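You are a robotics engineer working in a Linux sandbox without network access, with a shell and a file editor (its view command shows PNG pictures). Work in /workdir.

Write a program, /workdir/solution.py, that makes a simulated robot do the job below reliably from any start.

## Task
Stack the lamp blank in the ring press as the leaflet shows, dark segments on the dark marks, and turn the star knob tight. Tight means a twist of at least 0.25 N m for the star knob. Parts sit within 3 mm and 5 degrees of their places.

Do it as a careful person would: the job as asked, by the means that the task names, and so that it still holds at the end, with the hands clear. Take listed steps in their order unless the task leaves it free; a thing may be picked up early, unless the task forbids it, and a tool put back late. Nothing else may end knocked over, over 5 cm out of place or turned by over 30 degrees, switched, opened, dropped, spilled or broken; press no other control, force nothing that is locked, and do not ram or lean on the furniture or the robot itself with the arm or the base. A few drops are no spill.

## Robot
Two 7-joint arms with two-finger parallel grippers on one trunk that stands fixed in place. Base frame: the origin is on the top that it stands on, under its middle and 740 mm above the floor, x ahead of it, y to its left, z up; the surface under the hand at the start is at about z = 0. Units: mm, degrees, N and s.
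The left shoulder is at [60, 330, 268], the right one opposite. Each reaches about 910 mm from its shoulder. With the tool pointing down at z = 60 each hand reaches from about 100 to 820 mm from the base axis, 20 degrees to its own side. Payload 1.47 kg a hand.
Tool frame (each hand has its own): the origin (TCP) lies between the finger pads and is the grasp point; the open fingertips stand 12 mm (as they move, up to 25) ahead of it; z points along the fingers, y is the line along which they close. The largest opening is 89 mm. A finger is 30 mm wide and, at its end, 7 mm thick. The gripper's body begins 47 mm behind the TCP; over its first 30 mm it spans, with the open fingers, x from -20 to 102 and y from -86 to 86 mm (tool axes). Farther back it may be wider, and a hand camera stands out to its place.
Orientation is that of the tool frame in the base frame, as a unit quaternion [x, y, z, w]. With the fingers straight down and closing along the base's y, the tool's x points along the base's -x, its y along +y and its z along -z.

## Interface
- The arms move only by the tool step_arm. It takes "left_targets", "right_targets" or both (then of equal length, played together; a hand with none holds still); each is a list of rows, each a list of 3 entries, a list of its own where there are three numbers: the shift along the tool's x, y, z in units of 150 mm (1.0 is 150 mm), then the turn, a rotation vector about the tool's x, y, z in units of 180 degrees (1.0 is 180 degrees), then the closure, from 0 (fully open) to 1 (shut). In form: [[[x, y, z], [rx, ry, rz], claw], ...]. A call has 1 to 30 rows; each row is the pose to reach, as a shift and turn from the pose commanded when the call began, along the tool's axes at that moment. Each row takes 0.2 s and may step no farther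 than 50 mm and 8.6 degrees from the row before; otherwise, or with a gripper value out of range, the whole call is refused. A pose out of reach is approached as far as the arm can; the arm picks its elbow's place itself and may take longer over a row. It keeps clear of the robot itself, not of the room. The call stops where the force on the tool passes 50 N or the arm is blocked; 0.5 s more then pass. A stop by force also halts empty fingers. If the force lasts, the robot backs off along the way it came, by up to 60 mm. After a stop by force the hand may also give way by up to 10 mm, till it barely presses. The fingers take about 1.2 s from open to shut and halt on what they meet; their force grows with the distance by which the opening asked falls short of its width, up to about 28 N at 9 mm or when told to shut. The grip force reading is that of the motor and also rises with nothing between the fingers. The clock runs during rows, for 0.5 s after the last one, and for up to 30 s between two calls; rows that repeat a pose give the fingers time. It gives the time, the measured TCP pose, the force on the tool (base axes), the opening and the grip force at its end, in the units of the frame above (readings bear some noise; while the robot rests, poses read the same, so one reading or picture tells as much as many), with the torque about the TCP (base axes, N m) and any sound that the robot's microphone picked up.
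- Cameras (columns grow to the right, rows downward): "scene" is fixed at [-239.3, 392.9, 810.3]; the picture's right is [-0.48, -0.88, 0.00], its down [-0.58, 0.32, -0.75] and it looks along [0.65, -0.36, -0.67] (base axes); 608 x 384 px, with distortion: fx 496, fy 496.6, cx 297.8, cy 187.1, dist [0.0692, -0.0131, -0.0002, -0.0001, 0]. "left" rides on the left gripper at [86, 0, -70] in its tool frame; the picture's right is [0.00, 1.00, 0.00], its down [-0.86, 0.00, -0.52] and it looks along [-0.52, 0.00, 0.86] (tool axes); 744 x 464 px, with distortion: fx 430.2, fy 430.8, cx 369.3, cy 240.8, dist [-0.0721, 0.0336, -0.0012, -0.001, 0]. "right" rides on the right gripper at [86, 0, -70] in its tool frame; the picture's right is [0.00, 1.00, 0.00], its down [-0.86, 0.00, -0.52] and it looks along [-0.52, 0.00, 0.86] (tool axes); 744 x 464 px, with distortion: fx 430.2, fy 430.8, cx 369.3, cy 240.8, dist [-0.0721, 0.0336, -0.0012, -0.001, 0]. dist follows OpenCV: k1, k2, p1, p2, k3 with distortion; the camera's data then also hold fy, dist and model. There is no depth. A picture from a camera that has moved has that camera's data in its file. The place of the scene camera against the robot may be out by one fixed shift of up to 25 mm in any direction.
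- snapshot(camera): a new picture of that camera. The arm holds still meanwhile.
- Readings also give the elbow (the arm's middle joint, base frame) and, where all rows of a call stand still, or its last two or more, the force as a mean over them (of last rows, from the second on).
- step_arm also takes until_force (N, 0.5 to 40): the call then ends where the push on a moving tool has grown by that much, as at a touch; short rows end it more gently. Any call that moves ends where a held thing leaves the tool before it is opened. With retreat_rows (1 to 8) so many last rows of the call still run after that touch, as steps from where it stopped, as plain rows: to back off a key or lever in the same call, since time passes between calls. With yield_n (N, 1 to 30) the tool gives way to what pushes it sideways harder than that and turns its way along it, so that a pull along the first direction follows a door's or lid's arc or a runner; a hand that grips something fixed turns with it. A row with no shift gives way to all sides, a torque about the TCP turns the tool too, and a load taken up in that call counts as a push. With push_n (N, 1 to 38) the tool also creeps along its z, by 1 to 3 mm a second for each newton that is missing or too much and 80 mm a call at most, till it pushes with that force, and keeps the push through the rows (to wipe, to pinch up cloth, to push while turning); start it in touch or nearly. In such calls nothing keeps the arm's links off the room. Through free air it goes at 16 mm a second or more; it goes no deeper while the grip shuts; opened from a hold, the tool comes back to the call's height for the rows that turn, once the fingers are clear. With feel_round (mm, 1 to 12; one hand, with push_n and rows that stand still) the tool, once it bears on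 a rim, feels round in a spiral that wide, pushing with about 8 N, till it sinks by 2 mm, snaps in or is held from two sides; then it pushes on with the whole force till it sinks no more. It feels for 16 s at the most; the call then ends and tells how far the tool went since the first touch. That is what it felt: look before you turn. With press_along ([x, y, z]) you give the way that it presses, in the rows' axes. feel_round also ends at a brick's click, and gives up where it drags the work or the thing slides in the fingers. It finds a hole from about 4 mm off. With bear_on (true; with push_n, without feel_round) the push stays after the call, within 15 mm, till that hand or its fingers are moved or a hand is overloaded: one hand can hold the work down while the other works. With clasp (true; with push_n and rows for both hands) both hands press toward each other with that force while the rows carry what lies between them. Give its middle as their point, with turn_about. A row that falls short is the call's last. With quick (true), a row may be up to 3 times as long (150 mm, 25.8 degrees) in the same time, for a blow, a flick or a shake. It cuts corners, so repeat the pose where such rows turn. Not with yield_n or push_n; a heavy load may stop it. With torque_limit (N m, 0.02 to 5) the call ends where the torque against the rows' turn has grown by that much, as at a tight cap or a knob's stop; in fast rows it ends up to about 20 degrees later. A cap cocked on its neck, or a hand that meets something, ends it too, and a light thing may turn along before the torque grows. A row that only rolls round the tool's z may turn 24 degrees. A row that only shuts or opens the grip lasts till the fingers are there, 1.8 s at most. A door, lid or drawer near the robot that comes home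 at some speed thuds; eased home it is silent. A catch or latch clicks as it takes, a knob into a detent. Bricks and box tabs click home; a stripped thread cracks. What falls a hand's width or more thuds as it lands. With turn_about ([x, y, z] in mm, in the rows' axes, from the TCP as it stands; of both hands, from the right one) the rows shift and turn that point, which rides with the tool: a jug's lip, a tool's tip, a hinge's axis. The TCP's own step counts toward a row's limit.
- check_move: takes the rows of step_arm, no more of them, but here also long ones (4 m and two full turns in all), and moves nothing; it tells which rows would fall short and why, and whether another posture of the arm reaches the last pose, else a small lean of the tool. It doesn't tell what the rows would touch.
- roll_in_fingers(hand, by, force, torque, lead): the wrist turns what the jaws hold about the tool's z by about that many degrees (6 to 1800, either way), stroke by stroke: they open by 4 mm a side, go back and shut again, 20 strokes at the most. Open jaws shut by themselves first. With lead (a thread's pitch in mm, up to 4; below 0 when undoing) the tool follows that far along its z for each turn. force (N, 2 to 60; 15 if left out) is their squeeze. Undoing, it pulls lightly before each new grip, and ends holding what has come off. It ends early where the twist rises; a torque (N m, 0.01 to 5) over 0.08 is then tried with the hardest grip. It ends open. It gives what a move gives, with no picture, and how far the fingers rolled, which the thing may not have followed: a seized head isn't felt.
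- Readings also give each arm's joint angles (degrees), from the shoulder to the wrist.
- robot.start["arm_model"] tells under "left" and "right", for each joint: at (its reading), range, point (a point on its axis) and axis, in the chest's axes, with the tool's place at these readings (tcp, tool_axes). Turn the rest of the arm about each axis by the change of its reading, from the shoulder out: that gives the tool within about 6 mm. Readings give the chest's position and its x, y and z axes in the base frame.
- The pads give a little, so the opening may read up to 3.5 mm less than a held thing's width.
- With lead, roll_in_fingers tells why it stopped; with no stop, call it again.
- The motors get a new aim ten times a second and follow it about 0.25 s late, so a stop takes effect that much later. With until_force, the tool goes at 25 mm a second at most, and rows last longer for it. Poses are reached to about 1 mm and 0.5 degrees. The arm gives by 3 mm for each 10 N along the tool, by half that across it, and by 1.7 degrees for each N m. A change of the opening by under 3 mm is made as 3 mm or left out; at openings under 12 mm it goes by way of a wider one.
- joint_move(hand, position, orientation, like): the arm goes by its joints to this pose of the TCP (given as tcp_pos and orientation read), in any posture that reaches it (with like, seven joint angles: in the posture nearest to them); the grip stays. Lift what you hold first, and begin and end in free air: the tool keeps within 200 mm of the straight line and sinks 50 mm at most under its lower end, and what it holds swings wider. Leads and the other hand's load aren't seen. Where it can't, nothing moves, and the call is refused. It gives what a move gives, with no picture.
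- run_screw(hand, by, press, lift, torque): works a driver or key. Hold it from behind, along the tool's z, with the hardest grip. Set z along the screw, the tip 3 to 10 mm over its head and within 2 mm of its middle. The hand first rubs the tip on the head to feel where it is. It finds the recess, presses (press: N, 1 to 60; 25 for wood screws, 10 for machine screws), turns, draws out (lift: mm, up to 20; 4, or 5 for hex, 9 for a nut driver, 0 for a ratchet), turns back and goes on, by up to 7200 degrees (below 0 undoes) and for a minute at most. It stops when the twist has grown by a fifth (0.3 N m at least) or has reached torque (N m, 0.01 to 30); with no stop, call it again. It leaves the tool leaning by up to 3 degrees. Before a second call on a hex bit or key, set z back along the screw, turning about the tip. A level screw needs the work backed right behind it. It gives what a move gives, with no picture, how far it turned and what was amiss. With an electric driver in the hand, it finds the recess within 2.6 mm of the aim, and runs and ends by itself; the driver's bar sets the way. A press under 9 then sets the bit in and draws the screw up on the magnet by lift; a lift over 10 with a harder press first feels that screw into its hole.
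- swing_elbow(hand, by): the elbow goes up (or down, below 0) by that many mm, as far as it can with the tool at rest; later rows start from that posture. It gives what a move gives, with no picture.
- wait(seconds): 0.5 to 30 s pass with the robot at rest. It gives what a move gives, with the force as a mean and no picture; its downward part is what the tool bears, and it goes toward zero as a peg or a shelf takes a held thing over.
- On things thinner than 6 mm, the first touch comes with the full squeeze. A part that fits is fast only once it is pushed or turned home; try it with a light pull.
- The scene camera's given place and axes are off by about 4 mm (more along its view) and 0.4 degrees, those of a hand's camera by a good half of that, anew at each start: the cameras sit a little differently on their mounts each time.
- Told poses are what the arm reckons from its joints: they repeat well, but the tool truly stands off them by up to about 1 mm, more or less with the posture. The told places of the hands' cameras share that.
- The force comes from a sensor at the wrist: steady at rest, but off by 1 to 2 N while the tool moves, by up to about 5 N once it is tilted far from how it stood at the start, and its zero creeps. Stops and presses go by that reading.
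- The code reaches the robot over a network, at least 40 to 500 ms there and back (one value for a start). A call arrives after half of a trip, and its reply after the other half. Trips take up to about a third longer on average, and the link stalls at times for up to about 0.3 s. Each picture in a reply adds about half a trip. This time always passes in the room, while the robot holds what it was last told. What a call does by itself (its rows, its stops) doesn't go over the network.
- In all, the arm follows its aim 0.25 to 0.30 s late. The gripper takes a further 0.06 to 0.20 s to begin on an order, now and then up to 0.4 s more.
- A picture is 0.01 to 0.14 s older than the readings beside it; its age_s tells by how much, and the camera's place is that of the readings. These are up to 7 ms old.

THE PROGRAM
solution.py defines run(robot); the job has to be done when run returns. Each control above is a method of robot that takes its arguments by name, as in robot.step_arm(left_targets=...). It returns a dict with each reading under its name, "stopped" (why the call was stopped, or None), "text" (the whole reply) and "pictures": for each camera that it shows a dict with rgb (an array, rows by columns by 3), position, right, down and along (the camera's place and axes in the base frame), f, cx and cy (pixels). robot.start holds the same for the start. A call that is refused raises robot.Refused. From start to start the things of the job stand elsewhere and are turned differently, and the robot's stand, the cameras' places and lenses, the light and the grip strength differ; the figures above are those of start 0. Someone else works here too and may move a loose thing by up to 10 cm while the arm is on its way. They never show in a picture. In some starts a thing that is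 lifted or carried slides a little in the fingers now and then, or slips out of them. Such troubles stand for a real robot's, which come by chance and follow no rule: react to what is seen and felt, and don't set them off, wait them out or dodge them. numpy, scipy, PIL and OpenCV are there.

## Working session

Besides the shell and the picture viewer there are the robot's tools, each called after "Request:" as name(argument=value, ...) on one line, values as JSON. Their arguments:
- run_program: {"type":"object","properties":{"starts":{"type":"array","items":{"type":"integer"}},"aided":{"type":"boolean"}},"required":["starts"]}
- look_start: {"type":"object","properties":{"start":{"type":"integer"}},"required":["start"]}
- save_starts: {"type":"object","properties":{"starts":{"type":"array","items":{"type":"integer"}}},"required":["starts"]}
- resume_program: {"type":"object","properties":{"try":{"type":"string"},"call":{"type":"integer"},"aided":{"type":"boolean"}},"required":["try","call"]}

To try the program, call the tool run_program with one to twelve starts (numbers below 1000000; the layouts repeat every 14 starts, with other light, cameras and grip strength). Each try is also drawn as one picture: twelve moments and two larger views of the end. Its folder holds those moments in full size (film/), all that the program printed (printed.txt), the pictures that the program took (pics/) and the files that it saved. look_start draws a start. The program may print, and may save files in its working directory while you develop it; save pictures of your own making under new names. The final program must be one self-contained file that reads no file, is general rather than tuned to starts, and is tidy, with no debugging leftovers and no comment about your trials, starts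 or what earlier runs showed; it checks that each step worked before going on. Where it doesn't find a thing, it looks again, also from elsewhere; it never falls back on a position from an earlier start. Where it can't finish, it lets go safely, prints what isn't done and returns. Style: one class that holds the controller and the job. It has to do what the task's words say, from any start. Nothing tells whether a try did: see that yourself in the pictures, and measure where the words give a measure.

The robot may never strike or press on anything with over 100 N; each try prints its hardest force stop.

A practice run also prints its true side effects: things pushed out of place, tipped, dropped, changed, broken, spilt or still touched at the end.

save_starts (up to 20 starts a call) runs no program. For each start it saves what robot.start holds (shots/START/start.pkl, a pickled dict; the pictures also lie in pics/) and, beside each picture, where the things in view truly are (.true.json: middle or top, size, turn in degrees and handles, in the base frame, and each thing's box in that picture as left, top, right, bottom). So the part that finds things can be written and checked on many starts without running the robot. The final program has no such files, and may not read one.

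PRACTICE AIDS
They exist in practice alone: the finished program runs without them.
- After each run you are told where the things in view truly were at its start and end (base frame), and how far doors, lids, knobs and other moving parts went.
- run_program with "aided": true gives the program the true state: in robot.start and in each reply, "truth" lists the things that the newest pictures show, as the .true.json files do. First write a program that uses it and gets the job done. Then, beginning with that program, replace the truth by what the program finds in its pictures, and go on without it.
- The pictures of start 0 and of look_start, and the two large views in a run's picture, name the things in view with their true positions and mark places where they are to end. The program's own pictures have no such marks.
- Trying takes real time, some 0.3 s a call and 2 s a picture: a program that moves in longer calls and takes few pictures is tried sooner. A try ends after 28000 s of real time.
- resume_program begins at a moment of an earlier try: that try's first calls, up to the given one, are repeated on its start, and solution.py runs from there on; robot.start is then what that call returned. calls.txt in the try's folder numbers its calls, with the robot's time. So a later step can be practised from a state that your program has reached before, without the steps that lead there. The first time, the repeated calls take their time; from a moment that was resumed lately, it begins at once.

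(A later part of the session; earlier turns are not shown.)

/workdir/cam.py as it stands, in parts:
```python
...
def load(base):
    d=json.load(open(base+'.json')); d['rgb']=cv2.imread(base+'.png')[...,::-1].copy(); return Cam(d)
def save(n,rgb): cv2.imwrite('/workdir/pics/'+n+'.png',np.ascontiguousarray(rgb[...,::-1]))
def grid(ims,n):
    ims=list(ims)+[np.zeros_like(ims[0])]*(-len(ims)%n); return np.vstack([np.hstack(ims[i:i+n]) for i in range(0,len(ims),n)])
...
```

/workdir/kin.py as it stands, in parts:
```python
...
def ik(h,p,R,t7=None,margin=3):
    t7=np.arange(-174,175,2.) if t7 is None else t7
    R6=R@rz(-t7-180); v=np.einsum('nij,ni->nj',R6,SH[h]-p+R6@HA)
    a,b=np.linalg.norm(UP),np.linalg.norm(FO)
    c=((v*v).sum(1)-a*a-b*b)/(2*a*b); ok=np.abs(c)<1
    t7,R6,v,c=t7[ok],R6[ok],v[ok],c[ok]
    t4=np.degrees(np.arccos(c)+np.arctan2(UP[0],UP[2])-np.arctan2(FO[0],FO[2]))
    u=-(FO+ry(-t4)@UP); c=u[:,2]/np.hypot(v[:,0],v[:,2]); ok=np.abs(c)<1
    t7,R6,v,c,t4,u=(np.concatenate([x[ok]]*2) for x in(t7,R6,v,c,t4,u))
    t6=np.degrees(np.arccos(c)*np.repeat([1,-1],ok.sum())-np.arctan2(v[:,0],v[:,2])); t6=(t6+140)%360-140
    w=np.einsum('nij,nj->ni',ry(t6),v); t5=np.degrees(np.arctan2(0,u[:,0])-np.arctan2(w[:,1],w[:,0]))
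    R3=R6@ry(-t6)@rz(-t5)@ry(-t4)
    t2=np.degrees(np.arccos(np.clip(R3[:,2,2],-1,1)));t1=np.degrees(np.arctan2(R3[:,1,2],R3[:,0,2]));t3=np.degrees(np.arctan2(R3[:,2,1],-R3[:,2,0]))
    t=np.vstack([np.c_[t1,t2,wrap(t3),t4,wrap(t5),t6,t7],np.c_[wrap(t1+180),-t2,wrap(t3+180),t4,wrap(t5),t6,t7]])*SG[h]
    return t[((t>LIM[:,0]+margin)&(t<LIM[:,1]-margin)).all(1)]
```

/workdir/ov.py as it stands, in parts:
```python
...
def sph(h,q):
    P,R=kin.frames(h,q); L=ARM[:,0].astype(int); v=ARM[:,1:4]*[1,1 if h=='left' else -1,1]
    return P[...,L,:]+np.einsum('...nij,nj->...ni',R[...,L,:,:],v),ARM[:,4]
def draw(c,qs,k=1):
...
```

View /workdir/start0/pics/000_scene.png

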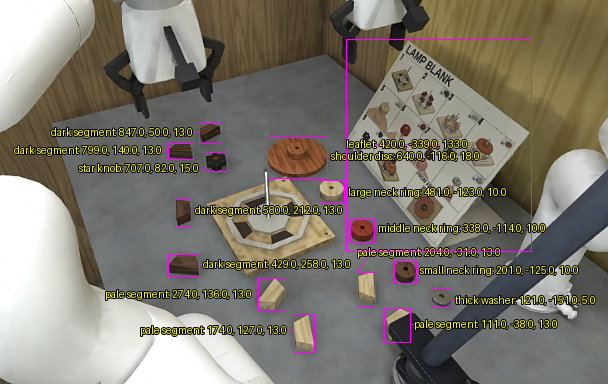

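View /workdir/pics/lay.png

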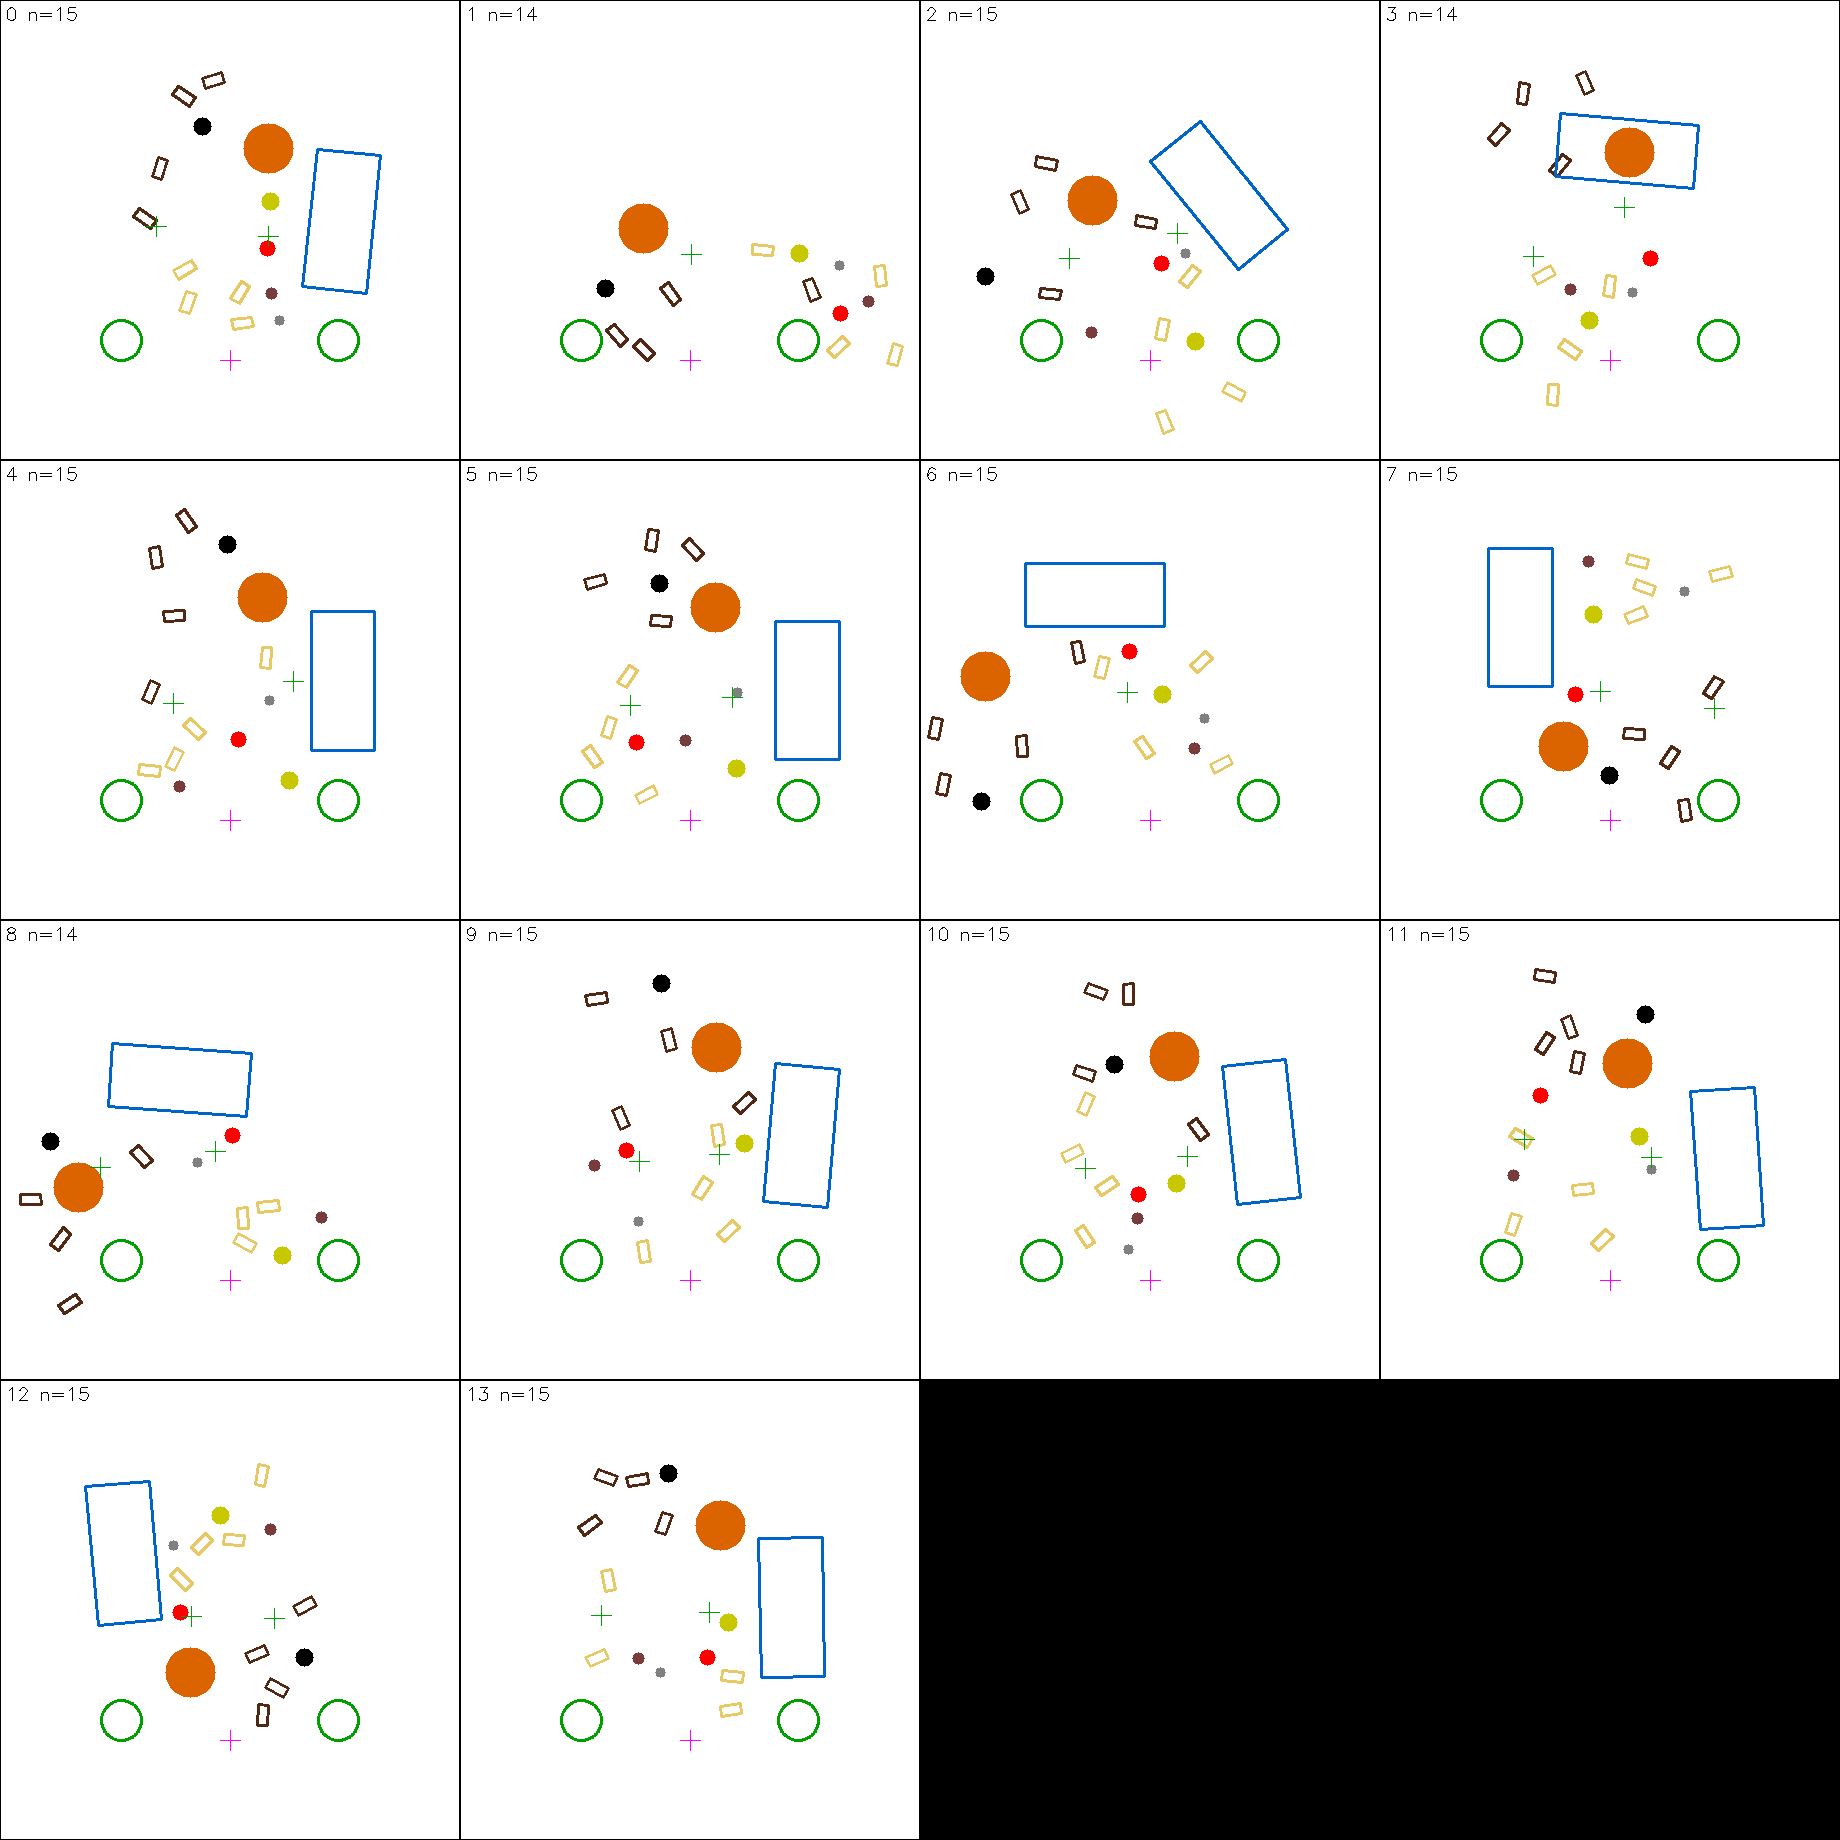

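```bash
cd /workdir; cat > ds.py <<'E'
import pickle,glob,numpy as np
def views(k):
    for p in glob.glob('/workdir/runs/00[78]_start*/views.pkl'):
        s=int(p.split('start')[1].split('/')[0])
        if s%14==k: return pickle.load(open(p,'rb'))
E
python3 -c "
from cam import *; from ds import views
V=views(0); save('a',grid([v['pic']['rgb'] for v in V],2)[::1,::1]); print([ (v['hand'],np.round(v['q'][v['hand']])) for v in V]); print({k:(v if k!='rgb' else v.shape) for k,v in V[0]['pic'].items()})
"
```

```text
[('left', array([  66.,  -28.,  -25.,  107.,  -12.,   98., -138.])), ('right', array([  47.,  -20.,  -12.,  102.,   -4.,   98., -144.])), ('left', array([ 63., -27., -23., 107., -10.,  98., -50.])), ('left', array([ 65., -28., -25., 107., -11.,  98.,  41.])), ('left', array([ 61., -27., -22., 107., -10.,  98., 130.])), ('right', array([ 45., -20., -10., 102.,  -4.,  98., -55.])), ('right', array([ 43., -20.,  -9., 102.,  -3.,  98.,  34.])), ('right', array([ 42., -20.,  -8., 102.,  -3.,  98., 124.]))]
{'position': array([268.4, 169.8, 497.1]), 'right': array([ 0.002 ,  1.    , -0.0014]), 'down': array([ 0.8557, -0.001 ,  0.5175]), 'along': array([ 0.5175, -0.0022, -0.8557]), 'f': 430.2, 'cx': 369.3, 'cy': 240.8, 'fy': 430.8, 'dist': array([-0.0721,  0.0336, -0.0012, -0.001 ,  0.    ]), 'model': 'radial', 'age_s': 0.052, 'rgb': (464, 744, 3)}
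```

View /workdir/pics/a.png

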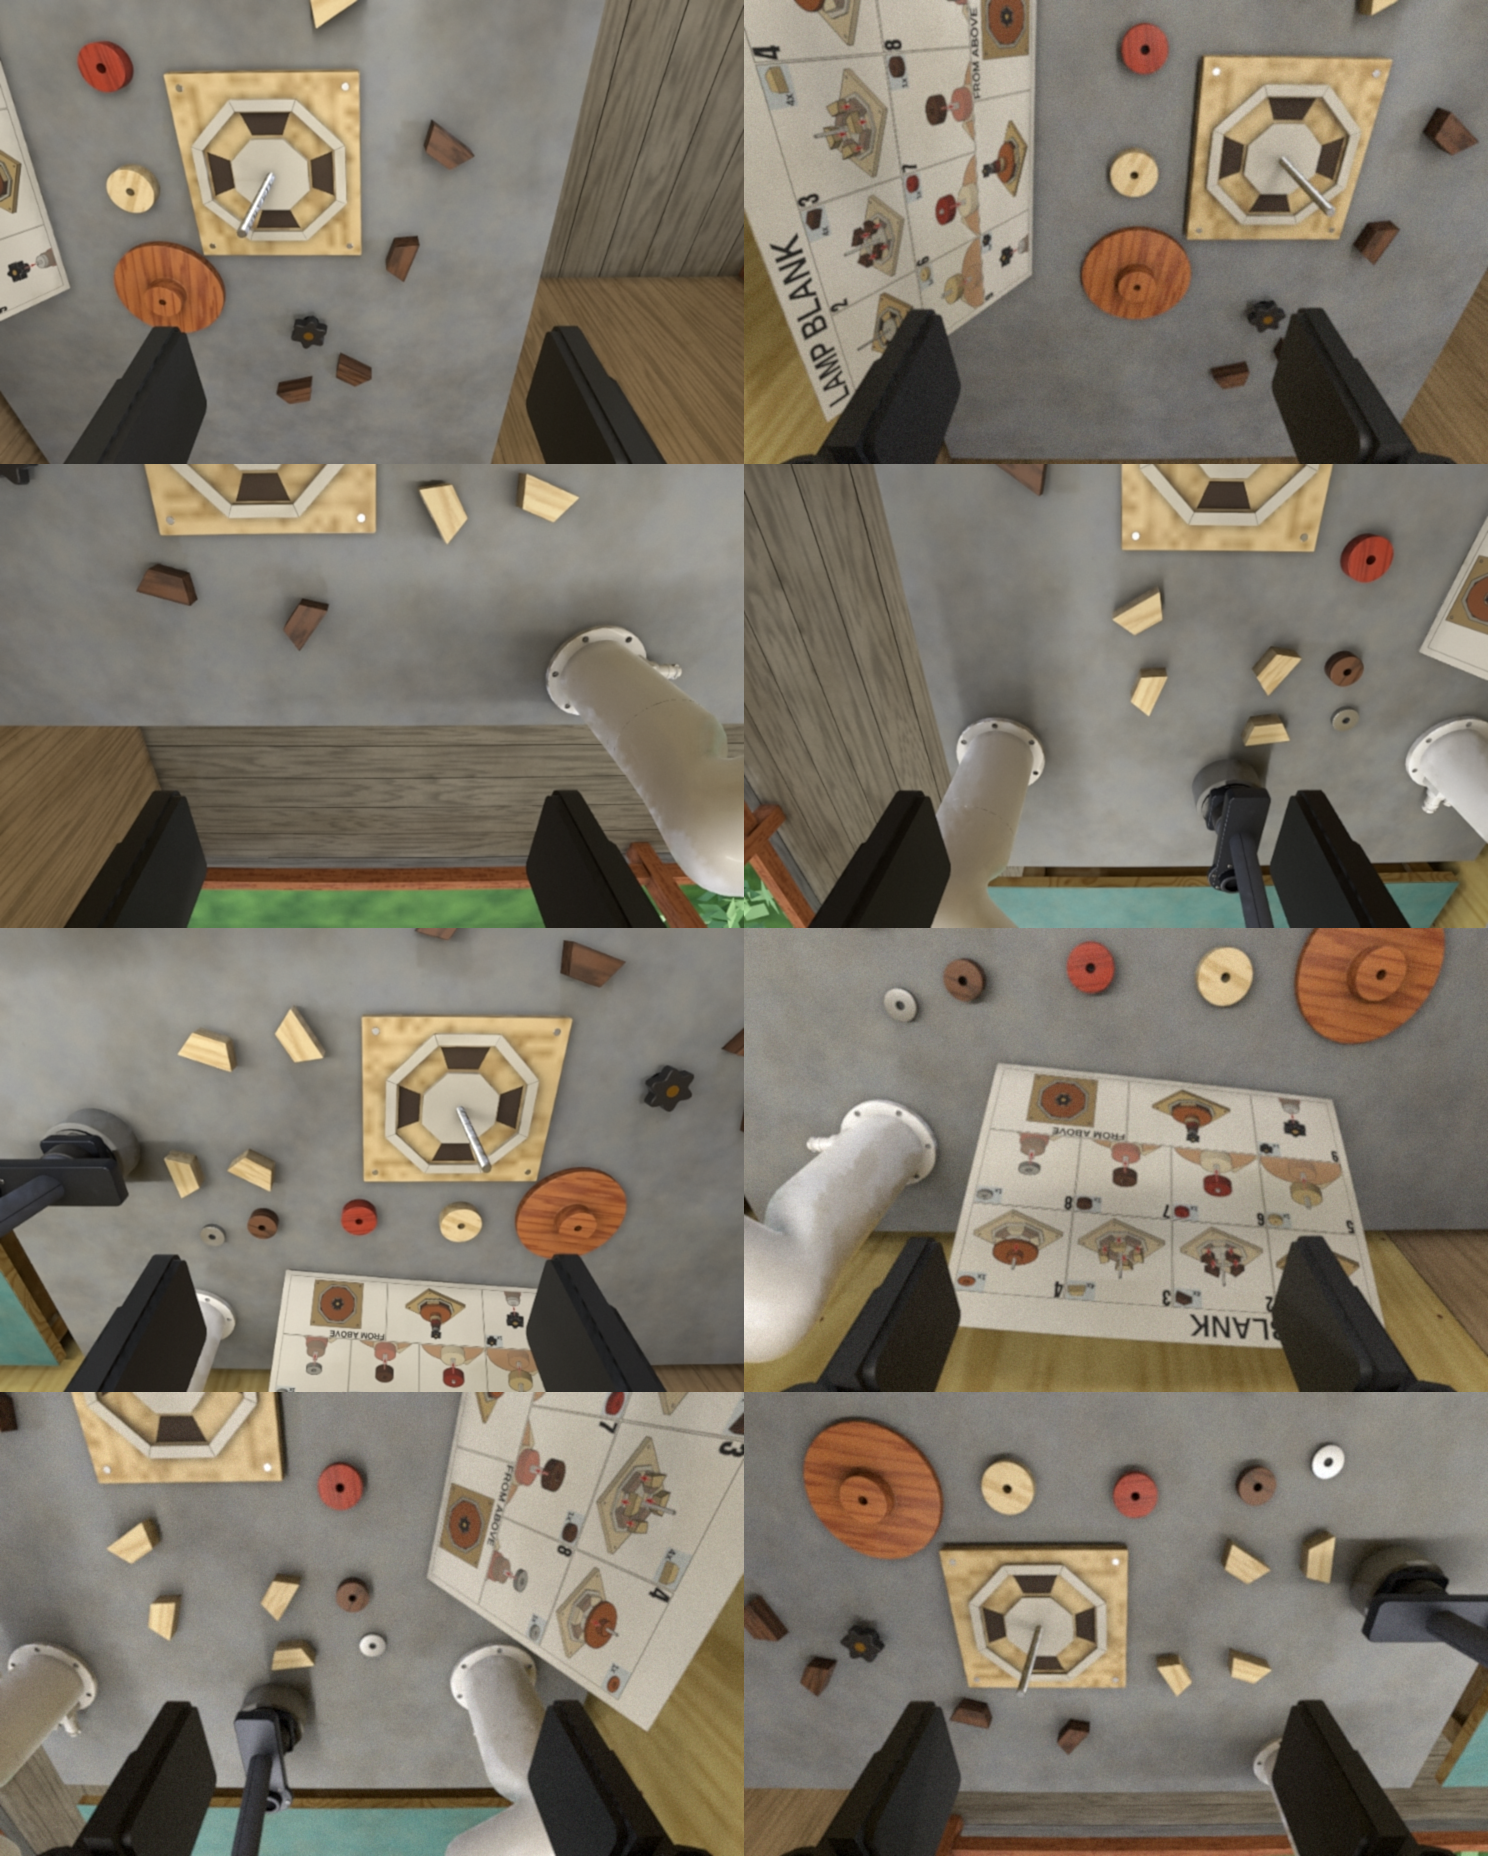

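```bash
mkdir -p /workdir/src; cd /workdir; cat > src/a_geo.py <<'E'
"""Stacks the lamp blank in the ring press and turns the star knob tight.

Lengths are in mm, angles in degrees, forces in N; a pose is a 4 x 4 matrix in the base frame.
"""
from types import SimpleNamespace as Record

import cv2
import numpy as np
from scipy.optimize import least_squares, minimize
from scipy.spatial.transform import Rotation

# ---------------------------------------------------------------- the press and the parts

PLATE_HALF, PLATE_TOP, FENCE_TOP, ROD_RADIUS, ROD_TOP = 105.0, 18.0, 25.3, 5.0, 160.5
HUB_APOTHEM, FENCE_INNER, FENCE_OUTER, SLOT_RADIUS = 44.0, 76.0, 88.0, 60.0
TAN_OCTANT = np.tan(np.pi / 8)
HOLE_RADIUS = 5.4

# Width between the jaws, height, and top colour as a multiple of the table's grey.
KINDS = {
    'dark segment': Record(width=30.0, height=26.0, colour=(0.66, 0.45, 0.36)),
    'pale segment': Record(width=30.0, height=26.0, colour=(1.65, 1.45, 1.02)),
    'shoulder disc': Record(width=53.0, height=36.0, colour=(1.17, 0.62, 0.33)),
    'large ring': Record(width=58.0, height=20.0, colour=(1.65, 1.45, 1.02)),
    'middle ring': Record(width=50.0, height=20.0, colour=(1.22, 0.45, 0.35)),
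    'small ring': Record(width=42.0, height=20.0, colour=(0.72, 0.50, 0.40)),
    'washer': Record(width=36.0, height=9.0, colour=(1.20, 1.20, 1.15)),
    'star knob': Record(width=49.0, height=30.0, colour=(0.35, 0.35, 0.35)),
}
ORDER = ['dark segment'] * 4 + ['pale segment'] * 4 + list(KINDS)[2:]
DISC_RADIUS, DISC_PLATE = 78.0, 16.0
KNOB_TIP, KNOB_VALLEY, KNOB_HUB, KNOB_NECK = 27.5, 19.0, 11.0, 15.0
CARD_WIDTH, CARD_FACE, CARD_FOOT, CARD_FOLD = 420.0, 297.0, 193.0, 63.2

# ---------------------------------------------------------------- the robot

HANDS = ('left', 'right')
SHOULDER = {'left': np.array([60.0, 330.0, 268.0]), 'right': np.array([60.0, -330.0, 268.0])}
JOINT_SIGN = {'left': np.array([-1, 1, -1, 1, -1, 1, -1.0]), 'right': np.ones(7)}
JOINT_RANGE = np.array([[-175, 175], [-116, 118], [-175, 175], [-3, 181], [-175, 175], [-95, 178], [-175, 175.0]])
UPPER_ARM, FOREARM, HAND = np.array([52.5, 0, 293]), np.array([-77.5, 0, 342.5]), np.array([-76, 0, 246.8])
FULL_OPENING = 89.0

# Balls that cover the left arm: link, centre in the link's axes, radius. The right arm is its mirror image.
ARM_BALLS = np.array([
    (0, 0, 0, -215, 58), (0, 0, 0, -150, 55), (0, 0, 0, -80, 55), (0, 0, 0, 0, 56), (0, 0, -45, 0, 54),
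    (1, 0, -82, 0, 60), (1, 0, -84, 55, 54), (1, 0, -82, 105, 54), (1, 0, -45, 105, 52), (1, 0, 0, 105, 56),
    (1, 0, 0, 165, 50), (2, -52, 0, -85, 48), (2, -42, -5, -42, 50), (2, 0, 0, 0, 50), (3, 0, 62, 0, 54),
    (3, -40, 68, 45, 46), (3, -77, 60, 92, 52), (3, -77, 0, 95, 50), (3, -77, 0, 150, 46), (4, 0, 0, -150, 46),
    (4, 0, 25, -100, 42), (4, 0, 50, -52, 38), (4, 0, 48, 0, 44), (5, 0, 0, 0, 44), (5, -40, 0, 5, 48),
    (5, -76, 0, 0, 50), (5, -76, 0, 50, 44), (5, -76, 0, 90, 42)], float)
BALL_LINK = ARM_BALLS[:, 0].astype(int)


# ---------------------------------------------------------------- geometry

def turn(axis, angle):
    """Rotation matrices about axis 0, 1 or 2 for any array of angles."""
    angle = np.radians(angle)
    i, j = (axis + 1) % 3, (axis + 2) % 3
    out = np.zeros(np.shape(angle) + (3, 3))
    out[..., axis, axis] = 1
    out[..., i, i] = out[..., j, j] = np.cos(angle)
    out[..., j, i] = np.sin(angle)
    out[..., i, j] = -out[..., j, i]
    return out


def wrap(angle, period=360.0):
    return (angle + period / 2) % period - period / 2


def norm(vectors):
    return np.sqrt((np.asarray(vectors) ** 2).sum(-1))


def pose(place=(0, 0, 0), axes=np.eye(3)):
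    out = np.eye(4)
    out[:3, :3], out[:3, 3] = axes, place
    return out


def flat_pose(x, y, yaw=0.0, z=0.0):
    return pose((x, y, z), turn(2, yaw))


def twist_pose(six):
    return pose(six[:3], Rotation.from_rotvec(six[3:], degrees=True).as_matrix())


def inverse(frame):
    return pose(-frame[:3, 3] @ frame[:3, :3], frame[:3, :3].T)


def carry(frame, points):
    return np.asarray(points, float) @ frame[:3, :3].T + frame[:3, 3]


def shifted(frame, by):
    return pose(frame[:3, 3] + by, frame[:3, :3])


def raised(frame, by):
    return shifted(frame, (0, 0, by))


def yaw_of(frame):
    return np.degrees(np.arctan2(frame[1, 0], frame[0, 0]))


def tilt_of(frame):
    return np.degrees(np.arccos(np.clip(frame[2, 2], -1, 1)))


def apart(one, other):
    """Distance of two poses as seen from above."""
    return norm(one[:2, 3] - other[:2, 3])


def tool_axes(yaw, lean=0.0):
    """Fingers down; a positive lean tips the hand toward yaw, which brings its camera over the fingertips."""
    return turn(2, yaw) @ np.diag([-1.0, 1.0, -1.0]) @ turn(1, lean)


def circle(radius, count=24):
    angle = np.arange(count) * 2 * np.pi / count
    return np.stack([np.cos(angle), np.sin(angle)], 1) * np.reshape(radius, (-1, 1))


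def octagon(apothem):
    return circle(apothem / np.cos(np.pi / 8), 8) @ turn(2, 22.5)[:2, :2].T


def trapezium(inner, outer, inset=0.0):
    near, far = inner * TAN_OCTANT - inset, outer * TAN_OCTANT - inset
    return np.array([(inner, -near), (outer, -far), (outer, far), (inner, near)])


def at_height(outline, z):
    return np.c_[outline, np.full(len(outline), z)]


def prisms(kind):
    """A part's shape from its foot up, as (outline, bottom, top). A segment's x points away from the rod."""
    size = KINDS[kind]
    if 'segment' in kind:
        return [(trapezium(45, 75) - (SLOT_RADIUS, 0), 0, size.height)]
    if kind == 'shoulder disc':
        return [(circle(DISC_RADIUS, 48), 0, DISC_PLATE), (circle(size.width / 2, 36), DISC_PLATE, size.height)]
    if kind == 'star knob':
        lobes = np.tile([KNOB_TIP, KNOB_TIP - 1.2, KNOB_VALLEY + 1, KNOB_VALLEY, KNOB_VALLEY + 1, KNOB_TIP - 1.2], 6)
        return [(circle(KNOB_HUB), 0, KNOB_NECK), (circle(lobes, 36), KNOB_NECK, size.height)]
    return [(circle(size.width / 2, 36), 0, size.height)]


def box_corners(low, high):
    return np.array([(x, y, z) for x in (low[0], high[0]) for y in (low[1], high[1]) for z in (low[2], high[2])], float)


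# ---------------------------------------------------------------- kinematics

def link_frames(hand, joints):
    """Origins and axes of the seven links; the last is the tool frame."""
    angles = np.asarray(joints, float) * JOINT_SIGN[hand] + (0, 0, 0, 0, 0, 0, 180)
    axes = [turn(2, angles[..., 0])]
    for k in range(1, 7):
        axes.append(axes[-1] @ turn(2 - k % 2, angles[..., k]))
    shoulder = SHOULDER[hand] + 0 * angles[..., :3]
    elbow = shoulder + axes[2] @ UPPER_ARM
    wrist = elbow + axes[3] @ FOREARM
    tcp = wrist + axes[5] @ HAND
    return np.stack([shoulder, shoulder, elbow, elbow, wrist, wrist, tcp], -2), np.stack(axes, -3)


def tool_pose(hand, joints):
    origins, axes = link_frames(hand, joints)
    return pose(origins[6], axes[6])


def postures(hand, tool, rolls=np.arange(-168, 169, 3.0), margin=6.0):
    """All sets of joint angles that reach a tool pose, for the given values of the last joint."""
    t7 = rolls * JOINT_SIGN[hand][6]
    r6 = tool[:3, :3] @ turn(2, -t7 - 180)
    back = np.einsum('nij,ni->nj', r6, SHOULDER[hand] - tool[:3, 3] + r6 @ HAND)
    upper, fore = norm(UPPER_ARM), norm(FOREARM)
    cosine = (norm(back) ** 2 - upper ** 2 - fore ** 2) / (2 * upper * fore)
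    t7, r6, back, cosine = (a[np.abs(cosine) < 1] for a in (t7, r6, back, cosine))
    t4 = np.degrees(np.arccos(cosine) + np.arctan2(UPPER_ARM[0], UPPER_ARM[2]) - np.arctan2(FOREARM[0], FOREARM[2]))
    chord = -(FOREARM + turn(1, -t4) @ UPPER_ARM)
    cosine = chord[:, 2] / np.hypot(back[:, 0], back[:, 2])
    t7, r6, back, t4, chord, cosine = (np.concatenate([a[np.abs(cosine) < 1]] * 2)
                                       for a in (t7, r6, back, t4, chord, cosine))
    t6 = np.degrees(np.arccos(cosine) * np.repeat([1, -1], len(t7) // 2) - np.arctan2(back[:, 0], back[:, 2]))
    t6 = wrap(t6 - 40) + 40
    back = np.einsum('nij,nj->ni', turn(1, t6), back)
    t5 = wrap(np.degrees(np.arctan2(0, chord[:, 0]) - np.arctan2(back[:, 1], back[:, 0])))
    r3 = r6 @ turn(1, -t6) @ turn(2, -t5) @ turn(1, -t4)
    t1 = np.degrees(np.arctan2(r3[:, 1, 2], r3[:, 0, 2]))
    t2 = np.degrees(np.arccos(np.clip(r3[:, 2, 2], -1, 1)))
    t3 = np.degrees(np.arctan2(r3[:, 2, 1], -r3[:, 2, 0]))
    joints = np.vstack([np.c_[t1, t2, t3, t4, t5, t6, t7],
                        np.c_[wrap(t1 + 180), -t2, wrap(t3 + 180), t4, t5, t6, t7]]) * JOINT_SIGN[hand]
    return joints[((joints > JOINT_RANGE[:, 0] + margin) & (joints < JOINT_RANGE[:, 1] - margin)).all(1)]


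def fingertip(opening):
    """How far the fingertips stand ahead of the TCP."""
    return -30 + np.sqrt(55 ** 2 - (opening / 2 - 9) ** 2)


def finger_boxes(opening):
    """The two fingers and their linkages as boxes (low corner, high corner) in tool axes."""
    tip, inner = fingertip(opening), opening / 2
    boxes = []
    for half, near, far, back, front in ((15, 0, 7, 11, 0), (15, 0, 14, 41, 11), (9, 2, 28, 56, 38), (8, 8, 42, 68, 52),
                                         (8, 16, 51 - 0.1 * opening, 86, 66)):
        for side in (1, -1):
            low, high = sorted((side * (inner + near), side * (inner + far)))
            boxes.append(((-half, low, tip - back), (half, high, tip - front)))
    return boxes


BODY_BOXES = [((-20, -52, -80), (27, 52, -47)), ((-56, -30, -120), (-20, 30, -80)), ((-32, -50, -150), (36, 50, -80)),
              ((72, -14, -98), (106, 14, -68)), ((36, -12, -128), (76, 12, -92))]


def arm_balls(hand, joints):
    origins, axes = link_frames(hand, joints)
    local = ARM_BALLS[:, 1:4] * (1, 1 if hand == 'left' else -1, 1)
    return origins[..., BALL_LINK, :] + np.einsum('...nij,nj->...ni', axes[..., BALL_LINK, :, :], local)


# ---------------------------------------------------------------- obstacles

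def solid(frame, half, radius=0.0):
    """A box whose upright edges are rounded; with no width, a cylinder of that radius."""
    return Record(frame=frame, half=np.array(half, float), radius=radius)


def post(x, y, radius, top, bottom=0.0):
    return solid(flat_pose(x, y, z=(top + bottom) / 2), (0, 0, (top - bottom) / 2), radius)


def gap_to(body, points):
    """Signed distance of points from a solid."""
    beyond = np.abs((points - body.frame[:3, 3]) @ body.frame[:3, :3]) - body.half
    x, y, z = beyond[..., 0], beyond[..., 1], beyond[..., 2]
    side = np.hypot(np.maximum(x, 0), np.maximum(y, 0)) + np.minimum(np.maximum(x, y), 0) - body.radius
    return np.hypot(np.maximum(side, 0), np.maximum(z, 0)) + np.minimum(np.maximum(side, z), 0)


def solid_corners(body):
    rim = np.vstack([circle(body.radius, 12) + body.half[:2] * (i, j) for i in (1, -1) for j in (1, -1)])
    return carry(body.frame, np.vstack([at_height(rim, body.half[2]), at_height(rim, -body.half[2])]))


def part_solids(kind, frame):
    if 'segment' in kind:
        return [solid(frame @ pose((0, 0, 13)), (15, 31, 13))]
    return [solid(frame @ pose((0, 0, (top + bottom) / 2)), (0, 0, (top - bottom) / 2), norm(outline).max())
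            for outline, bottom, top in prisms(kind)]


def press_solids(frame):
    x, y = frame[:2, 3]
    return [solid(raised(frame, PLATE_TOP / 2), (PLATE_HALF, PLATE_HALF, PLATE_TOP / 2)),
            post(x, y, FENCE_OUTER + 7, FENCE_TOP), post(x, y, ROD_RADIUS, ROD_TOP)]


def card_solids(frame):
    """The leaflet: a foot along its -x from the fold, which is its y axis, and a face that leans over the foot."""
    face = frame @ pose(axes=turn(1, CARD_FOLD))
    return [solid(face @ pose((-CARD_FACE / 2, 0, 0)), (CARD_FACE / 2, CARD_WIDTH / 2, 1)),
            solid(frame @ pose((-CARD_FOOT / 2, 0, 0)), (CARD_FOOT / 2, CARD_WIDTH / 2, 1))]


TRUNK = [post(0, 0, 46, 48), solid(pose((-18, 0, 70)), (74, 31, 27)),
         solid(pose((-77.5, 0, 410), turn(1, -14.5)), (0, 0, 335), 23), solid(pose((-170, 0, 800)), (80, 80, 80))]
PEDESTALS = {hand: [post(*SHOULDER[hand][:2], 65, 14), post(*SHOULDER[hand][:2], 54, 210),
                    solid(flat_pose(*SHOULDER[hand][:2] - (70, 0), z=35), (30, 25, 25))] for hand in HANDS}
E
cat > src/b_vis.py <<'E'


# ---------------------------------------------------------------- pictures

def make_view(picture, hand):
    """A hand camera's picture with the camera's told pose and its lens."""
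    left, _, right = np.linalg.svd(np.array([picture['right'], picture['down'], picture['along']], float).T)
    told = pose(picture['position'], left @ right)
    rgb = cv2.GaussianBlur(picture['rgb'].astype(np.float32), (0, 0), 0.7)
    return Record(hand=hand, told=told, frame=told, rgb=rgb, clear=np.ones(rgb.shape[:2], np.uint8),
                  lens=np.array([picture['f'], picture['fy']]), centre=np.array([picture['cx'], picture['cy']]),
                  dist=np.array(picture['dist'], float))


def project(view, points):
    """Pixels of points; what is behind the camera or far off its axis lands far outside the picture."""
    local = (np.asarray(points, float) - view.frame[:3, 3]) @ view.frame[:3, :3]
    depth = np.maximum(local[..., 2], 1e-3)
    x, y = local[..., 0] / depth, local[..., 1] / depth
    squared = x * x + y * y
    k1, k2, p1, p2 = view.dist[:4]
    capped = np.minimum(squared, 1.5)
    gain = 1 + k1 * capped + k2 * capped ** 2
    bent = np.stack([x * gain + (2 * p1 * x * y + p2 * (squared + 2 * x * x)) * (squared < 1.5),
                     y * gain + (p1 * (squared + 2 * y * y) + 2 * p2 * x * y) * (squared < 1.5)], -1)
    return np.clip(bent * view.lens + view.centre, -2e4, 2e4)


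def on_level(view, pixels, z):
    """Where the rays of pixels meet the level z."""
    matrix = np.array([[view.lens[0], 0, view.centre[0]], [0, view.lens[1], view.centre[1]], [0, 0, 1]])
    flat = cv2.undistortPoints(np.asarray(pixels, float).reshape(-1, 1, 2), matrix, view.dist).reshape(-1, 2)
    rays = at_height(flat, 1.0) @ view.frame[:3, :3].T
    return view.frame[:3, 3] + rays * (z - view.frame[2, 3]) / np.minimum(rays[:, 2:], -1e-3)


def sample(image, pixels):
    """Image values at pixels of shape (..., 2), zero outside."""
    grid = np.asarray(pixels, np.float32)
    grid = grid.reshape(-1, grid.shape[-2], 2)
    return cv2.remap(image, grid[..., 0], grid[..., 1], cv2.INTER_LINEAR).reshape(np.shape(pixels)[:-1] + image.shape[2:])


def level_grid(frame, half, step, z):
    """A square of points round a flat pose; columns run along its x and rows along its y."""
    line = np.arange(-round(half / step), round(half / step) + 1) * step
    x, y = np.meshgrid(line, line)
    return carry(frame, np.stack([x, y, np.full_like(x, z - frame[2, 3])], -1))


def blank_out(view, mask, corners, rim=0):
    """Clears the outline of a convex body from a mask."""
    corners = corners[(corners - view.frame[:3, 3]) @ view.frame[:3, 2] > 10]
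    if len(corners) > 2:
        hull = cv2.convexHull(project(view, corners).astype(np.int32))
        cv2.fillConvexPoly(mask, hull, 0)
        if rim:
            cv2.polylines(mask, [hull], True, 0, 2 * rim)


def mask_without(view, bodies, rim=2):
    mask = view.clear.copy()
    for body in bodies:
        for piece in split_lengthwise(body):
            blank_out(view, mask, solid_corners(piece), rim)
    return mask


def split_lengthwise(body):
    """Cuts a long solid into pieces, so that those behind a camera can be left out."""
    axis = int(np.argmax(body.half))
    count, along = int(np.ceil(max(body.half[axis], 1) / 60)), np.eye(3)[axis]
    half = body.half * (1 - along * (1 - 1 / count))
    return [solid(body.frame @ pose(along * half * (2 * k + 1 - count)), half, body.radius) for k in range(count)]


def hide_robot(view, joints, openings):
    """Takes the arms, the grippers and the trunk out of a view's mask."""
    ball = np.vstack([at_height(circle(np.cos(a), 10), np.sin(a)) for a in np.radians([-70, -35, 0, 35, 70])])
    view.clear = mask_without(view, TRUNK + PEDESTALS['left'] + PEDESTALS['right'], 4)
    for hand in HANDS:
        own = hand == view.hand
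        tool = tool_pose(hand, joints[hand])
        for centre, radius, link in zip(arm_balls(hand, joints[hand]), ARM_BALLS[:, 4], BALL_LINK):
            if not (own and link == 5):
                blank_out(view, view.clear, centre + ball * (radius + 4))
        for box in finger_boxes(openings[hand]) + ([] if own else BODY_BOXES):
            blank_out(view, view.clear, carry(tool, box_corners(*box)), 4)
    view.clear[[0, 1, -2, -1]] = view.clear[:, [0, 1, -2, -1]] = 0


def table_grey(views):
    """The commonest colour in a camera's pictures, which is the table's."""
    colours = np.log(np.vstack([view.rgb[::6, ::6][view.clear[::6, ::6] > 0] for view in views]) + 1)
    spread = np.c_[colours[:, 0] - colours[:, 1], colours[:, 2] - colours[:, 1], colours[:, 1] / 6] / 0.03
    seeds = spread[::len(spread) // 150]
    middle = seeds[np.argmax([(norm(spread - seed) < 1).sum() for seed in seeds])]
    for _ in range(5):
        near = norm(spread - middle) < 1.5
        middle = spread[near].mean(0)
    return np.exp(colours[near].mean(0)).astype(np.float32)


def tones(rgb):
    """Brightness and warmth (red over blue) of balanced colours."""
    return rgb.mean(-1), (rgb[..., 0] - rgb[..., 2]) / (rgb[..., 0] + rgb[..., 2] + 0.08)


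def ramp(values, low, high):
    return np.clip((values - low) / (high - low), 0, 1)


def mosaic(views, images, masks, points):
    """The mean of the views' images at points, and the number of views that show each."""
    total = count = 0
    for view, image, mask in zip(views, images, masks):
        pixels = project(view, points)
        seen = sample(mask, pixels).astype(np.float32)
        total, count = total + (sample(image, pixels).T * seen.T).T, count + seen
    return (total.T / np.maximum(count, 1).T).T, count
E
cat > build.py <<'E'
import glob,sys
src=''.join(open(f).read() for f in sorted(glob.glob('/workdir/src/[a-e]_*.py')))
open('/workdir/lamp.py','w').write(src)
E
cat > ds.py <<'E'
import pickle,glob,numpy as np,cv2
import build
from lamp import *
from cam import save,grid
np.set_printoptions(precision=2,suppress=True,linewidth=180)
def raw(k):
    for p in glob.glob('/workdir/runs/00[78]_start*/views.pkl'):
        s=int(p.split('start')[1].split('/')[0])
        if s%14==k: return pickle.load(open(p,'rb'))
def views(k):
    V=[]
    for r in raw(k):
        v=make_view(r['pic'],r['hand']); hide_robot(v,r['q'],r['op']); v.q=r['q']; V.append(v)
    for h in HANDS:
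        g=table_grey([v for v in V if v.hand==h])
        for v in V:
            if v.hand==h: v.rgb/=g; v.grey=g
    return V
def show(v,mask=None):
    im=np.clip(v.rgb*130,0,255).astype(np.uint8)
    m=v.clear if mask is None else mask
    cv2.drawContours(im,cv2.findContours(m,cv2.RETR_LIST,cv2.CHAIN_APPROX_NONE)[0],-1,(0,255,0),1)
    return im
E
python3 -c "
from ds import *
import time
ims=[]
for k in range(14):
    t=time.time();V=views(k); print(k,V[0].grey,V[1].grey,time.time()-t)
    if k in(1,8): ims+=[cv2.resize(show(v),None,fx=.62,fy=.62,interpolation=cv2.INTER_AREA) for v in V]
save('a',grid(ims,4))
"
```

```text
0 [132.65 130.26 123.42] [129.82 126.79 120.52] 0.27834296226501465
1 [101.5   98.44  91.98] [126.89 131.52 131.12] 0.28389573097229004
2 [96.58 97.51 94.02] [115.11 111.67 107.11] 0.2708547115325928
3 [110.25 111.52 108.74] [120.53 112.91 106.97] 0.2790486812591553
4 [123.52 120.79 115.76] [119.22 115.4  108.65] 0.28028273582458496
5 [115.74 109.81 103.5 ] [127.1  123.2  118.13] 0.27590489387512207
6 [119.72 118.72 115.33] [129.12 126.11 116.41] 0.27333831787109375
7 [109.13 113.69 110.53] [130.18 126.52 120.7 ] 0.26378417015075684
8 [103.72  91.28  81.59] [113.04 104.37  94.92] 0.2570512294769287
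9 [104.73 103.41  98.35] [122.3  120.31 116.39] 0.2619907855987549
10 [133.44 132.58 126.57] [129.81 127.82 120.18] 0.2625865936279297
11 [116.78 112.78 106.18] [117.38 110.69 101.82] 0.2694714069366455
12 [141.51 137.19 131.33] [127.07 125.78 121.1 ] 0.27649450302124023
13 [127.12 124.09 113.24] [138.31 125.92 114.32] 0.27150678634643555
```

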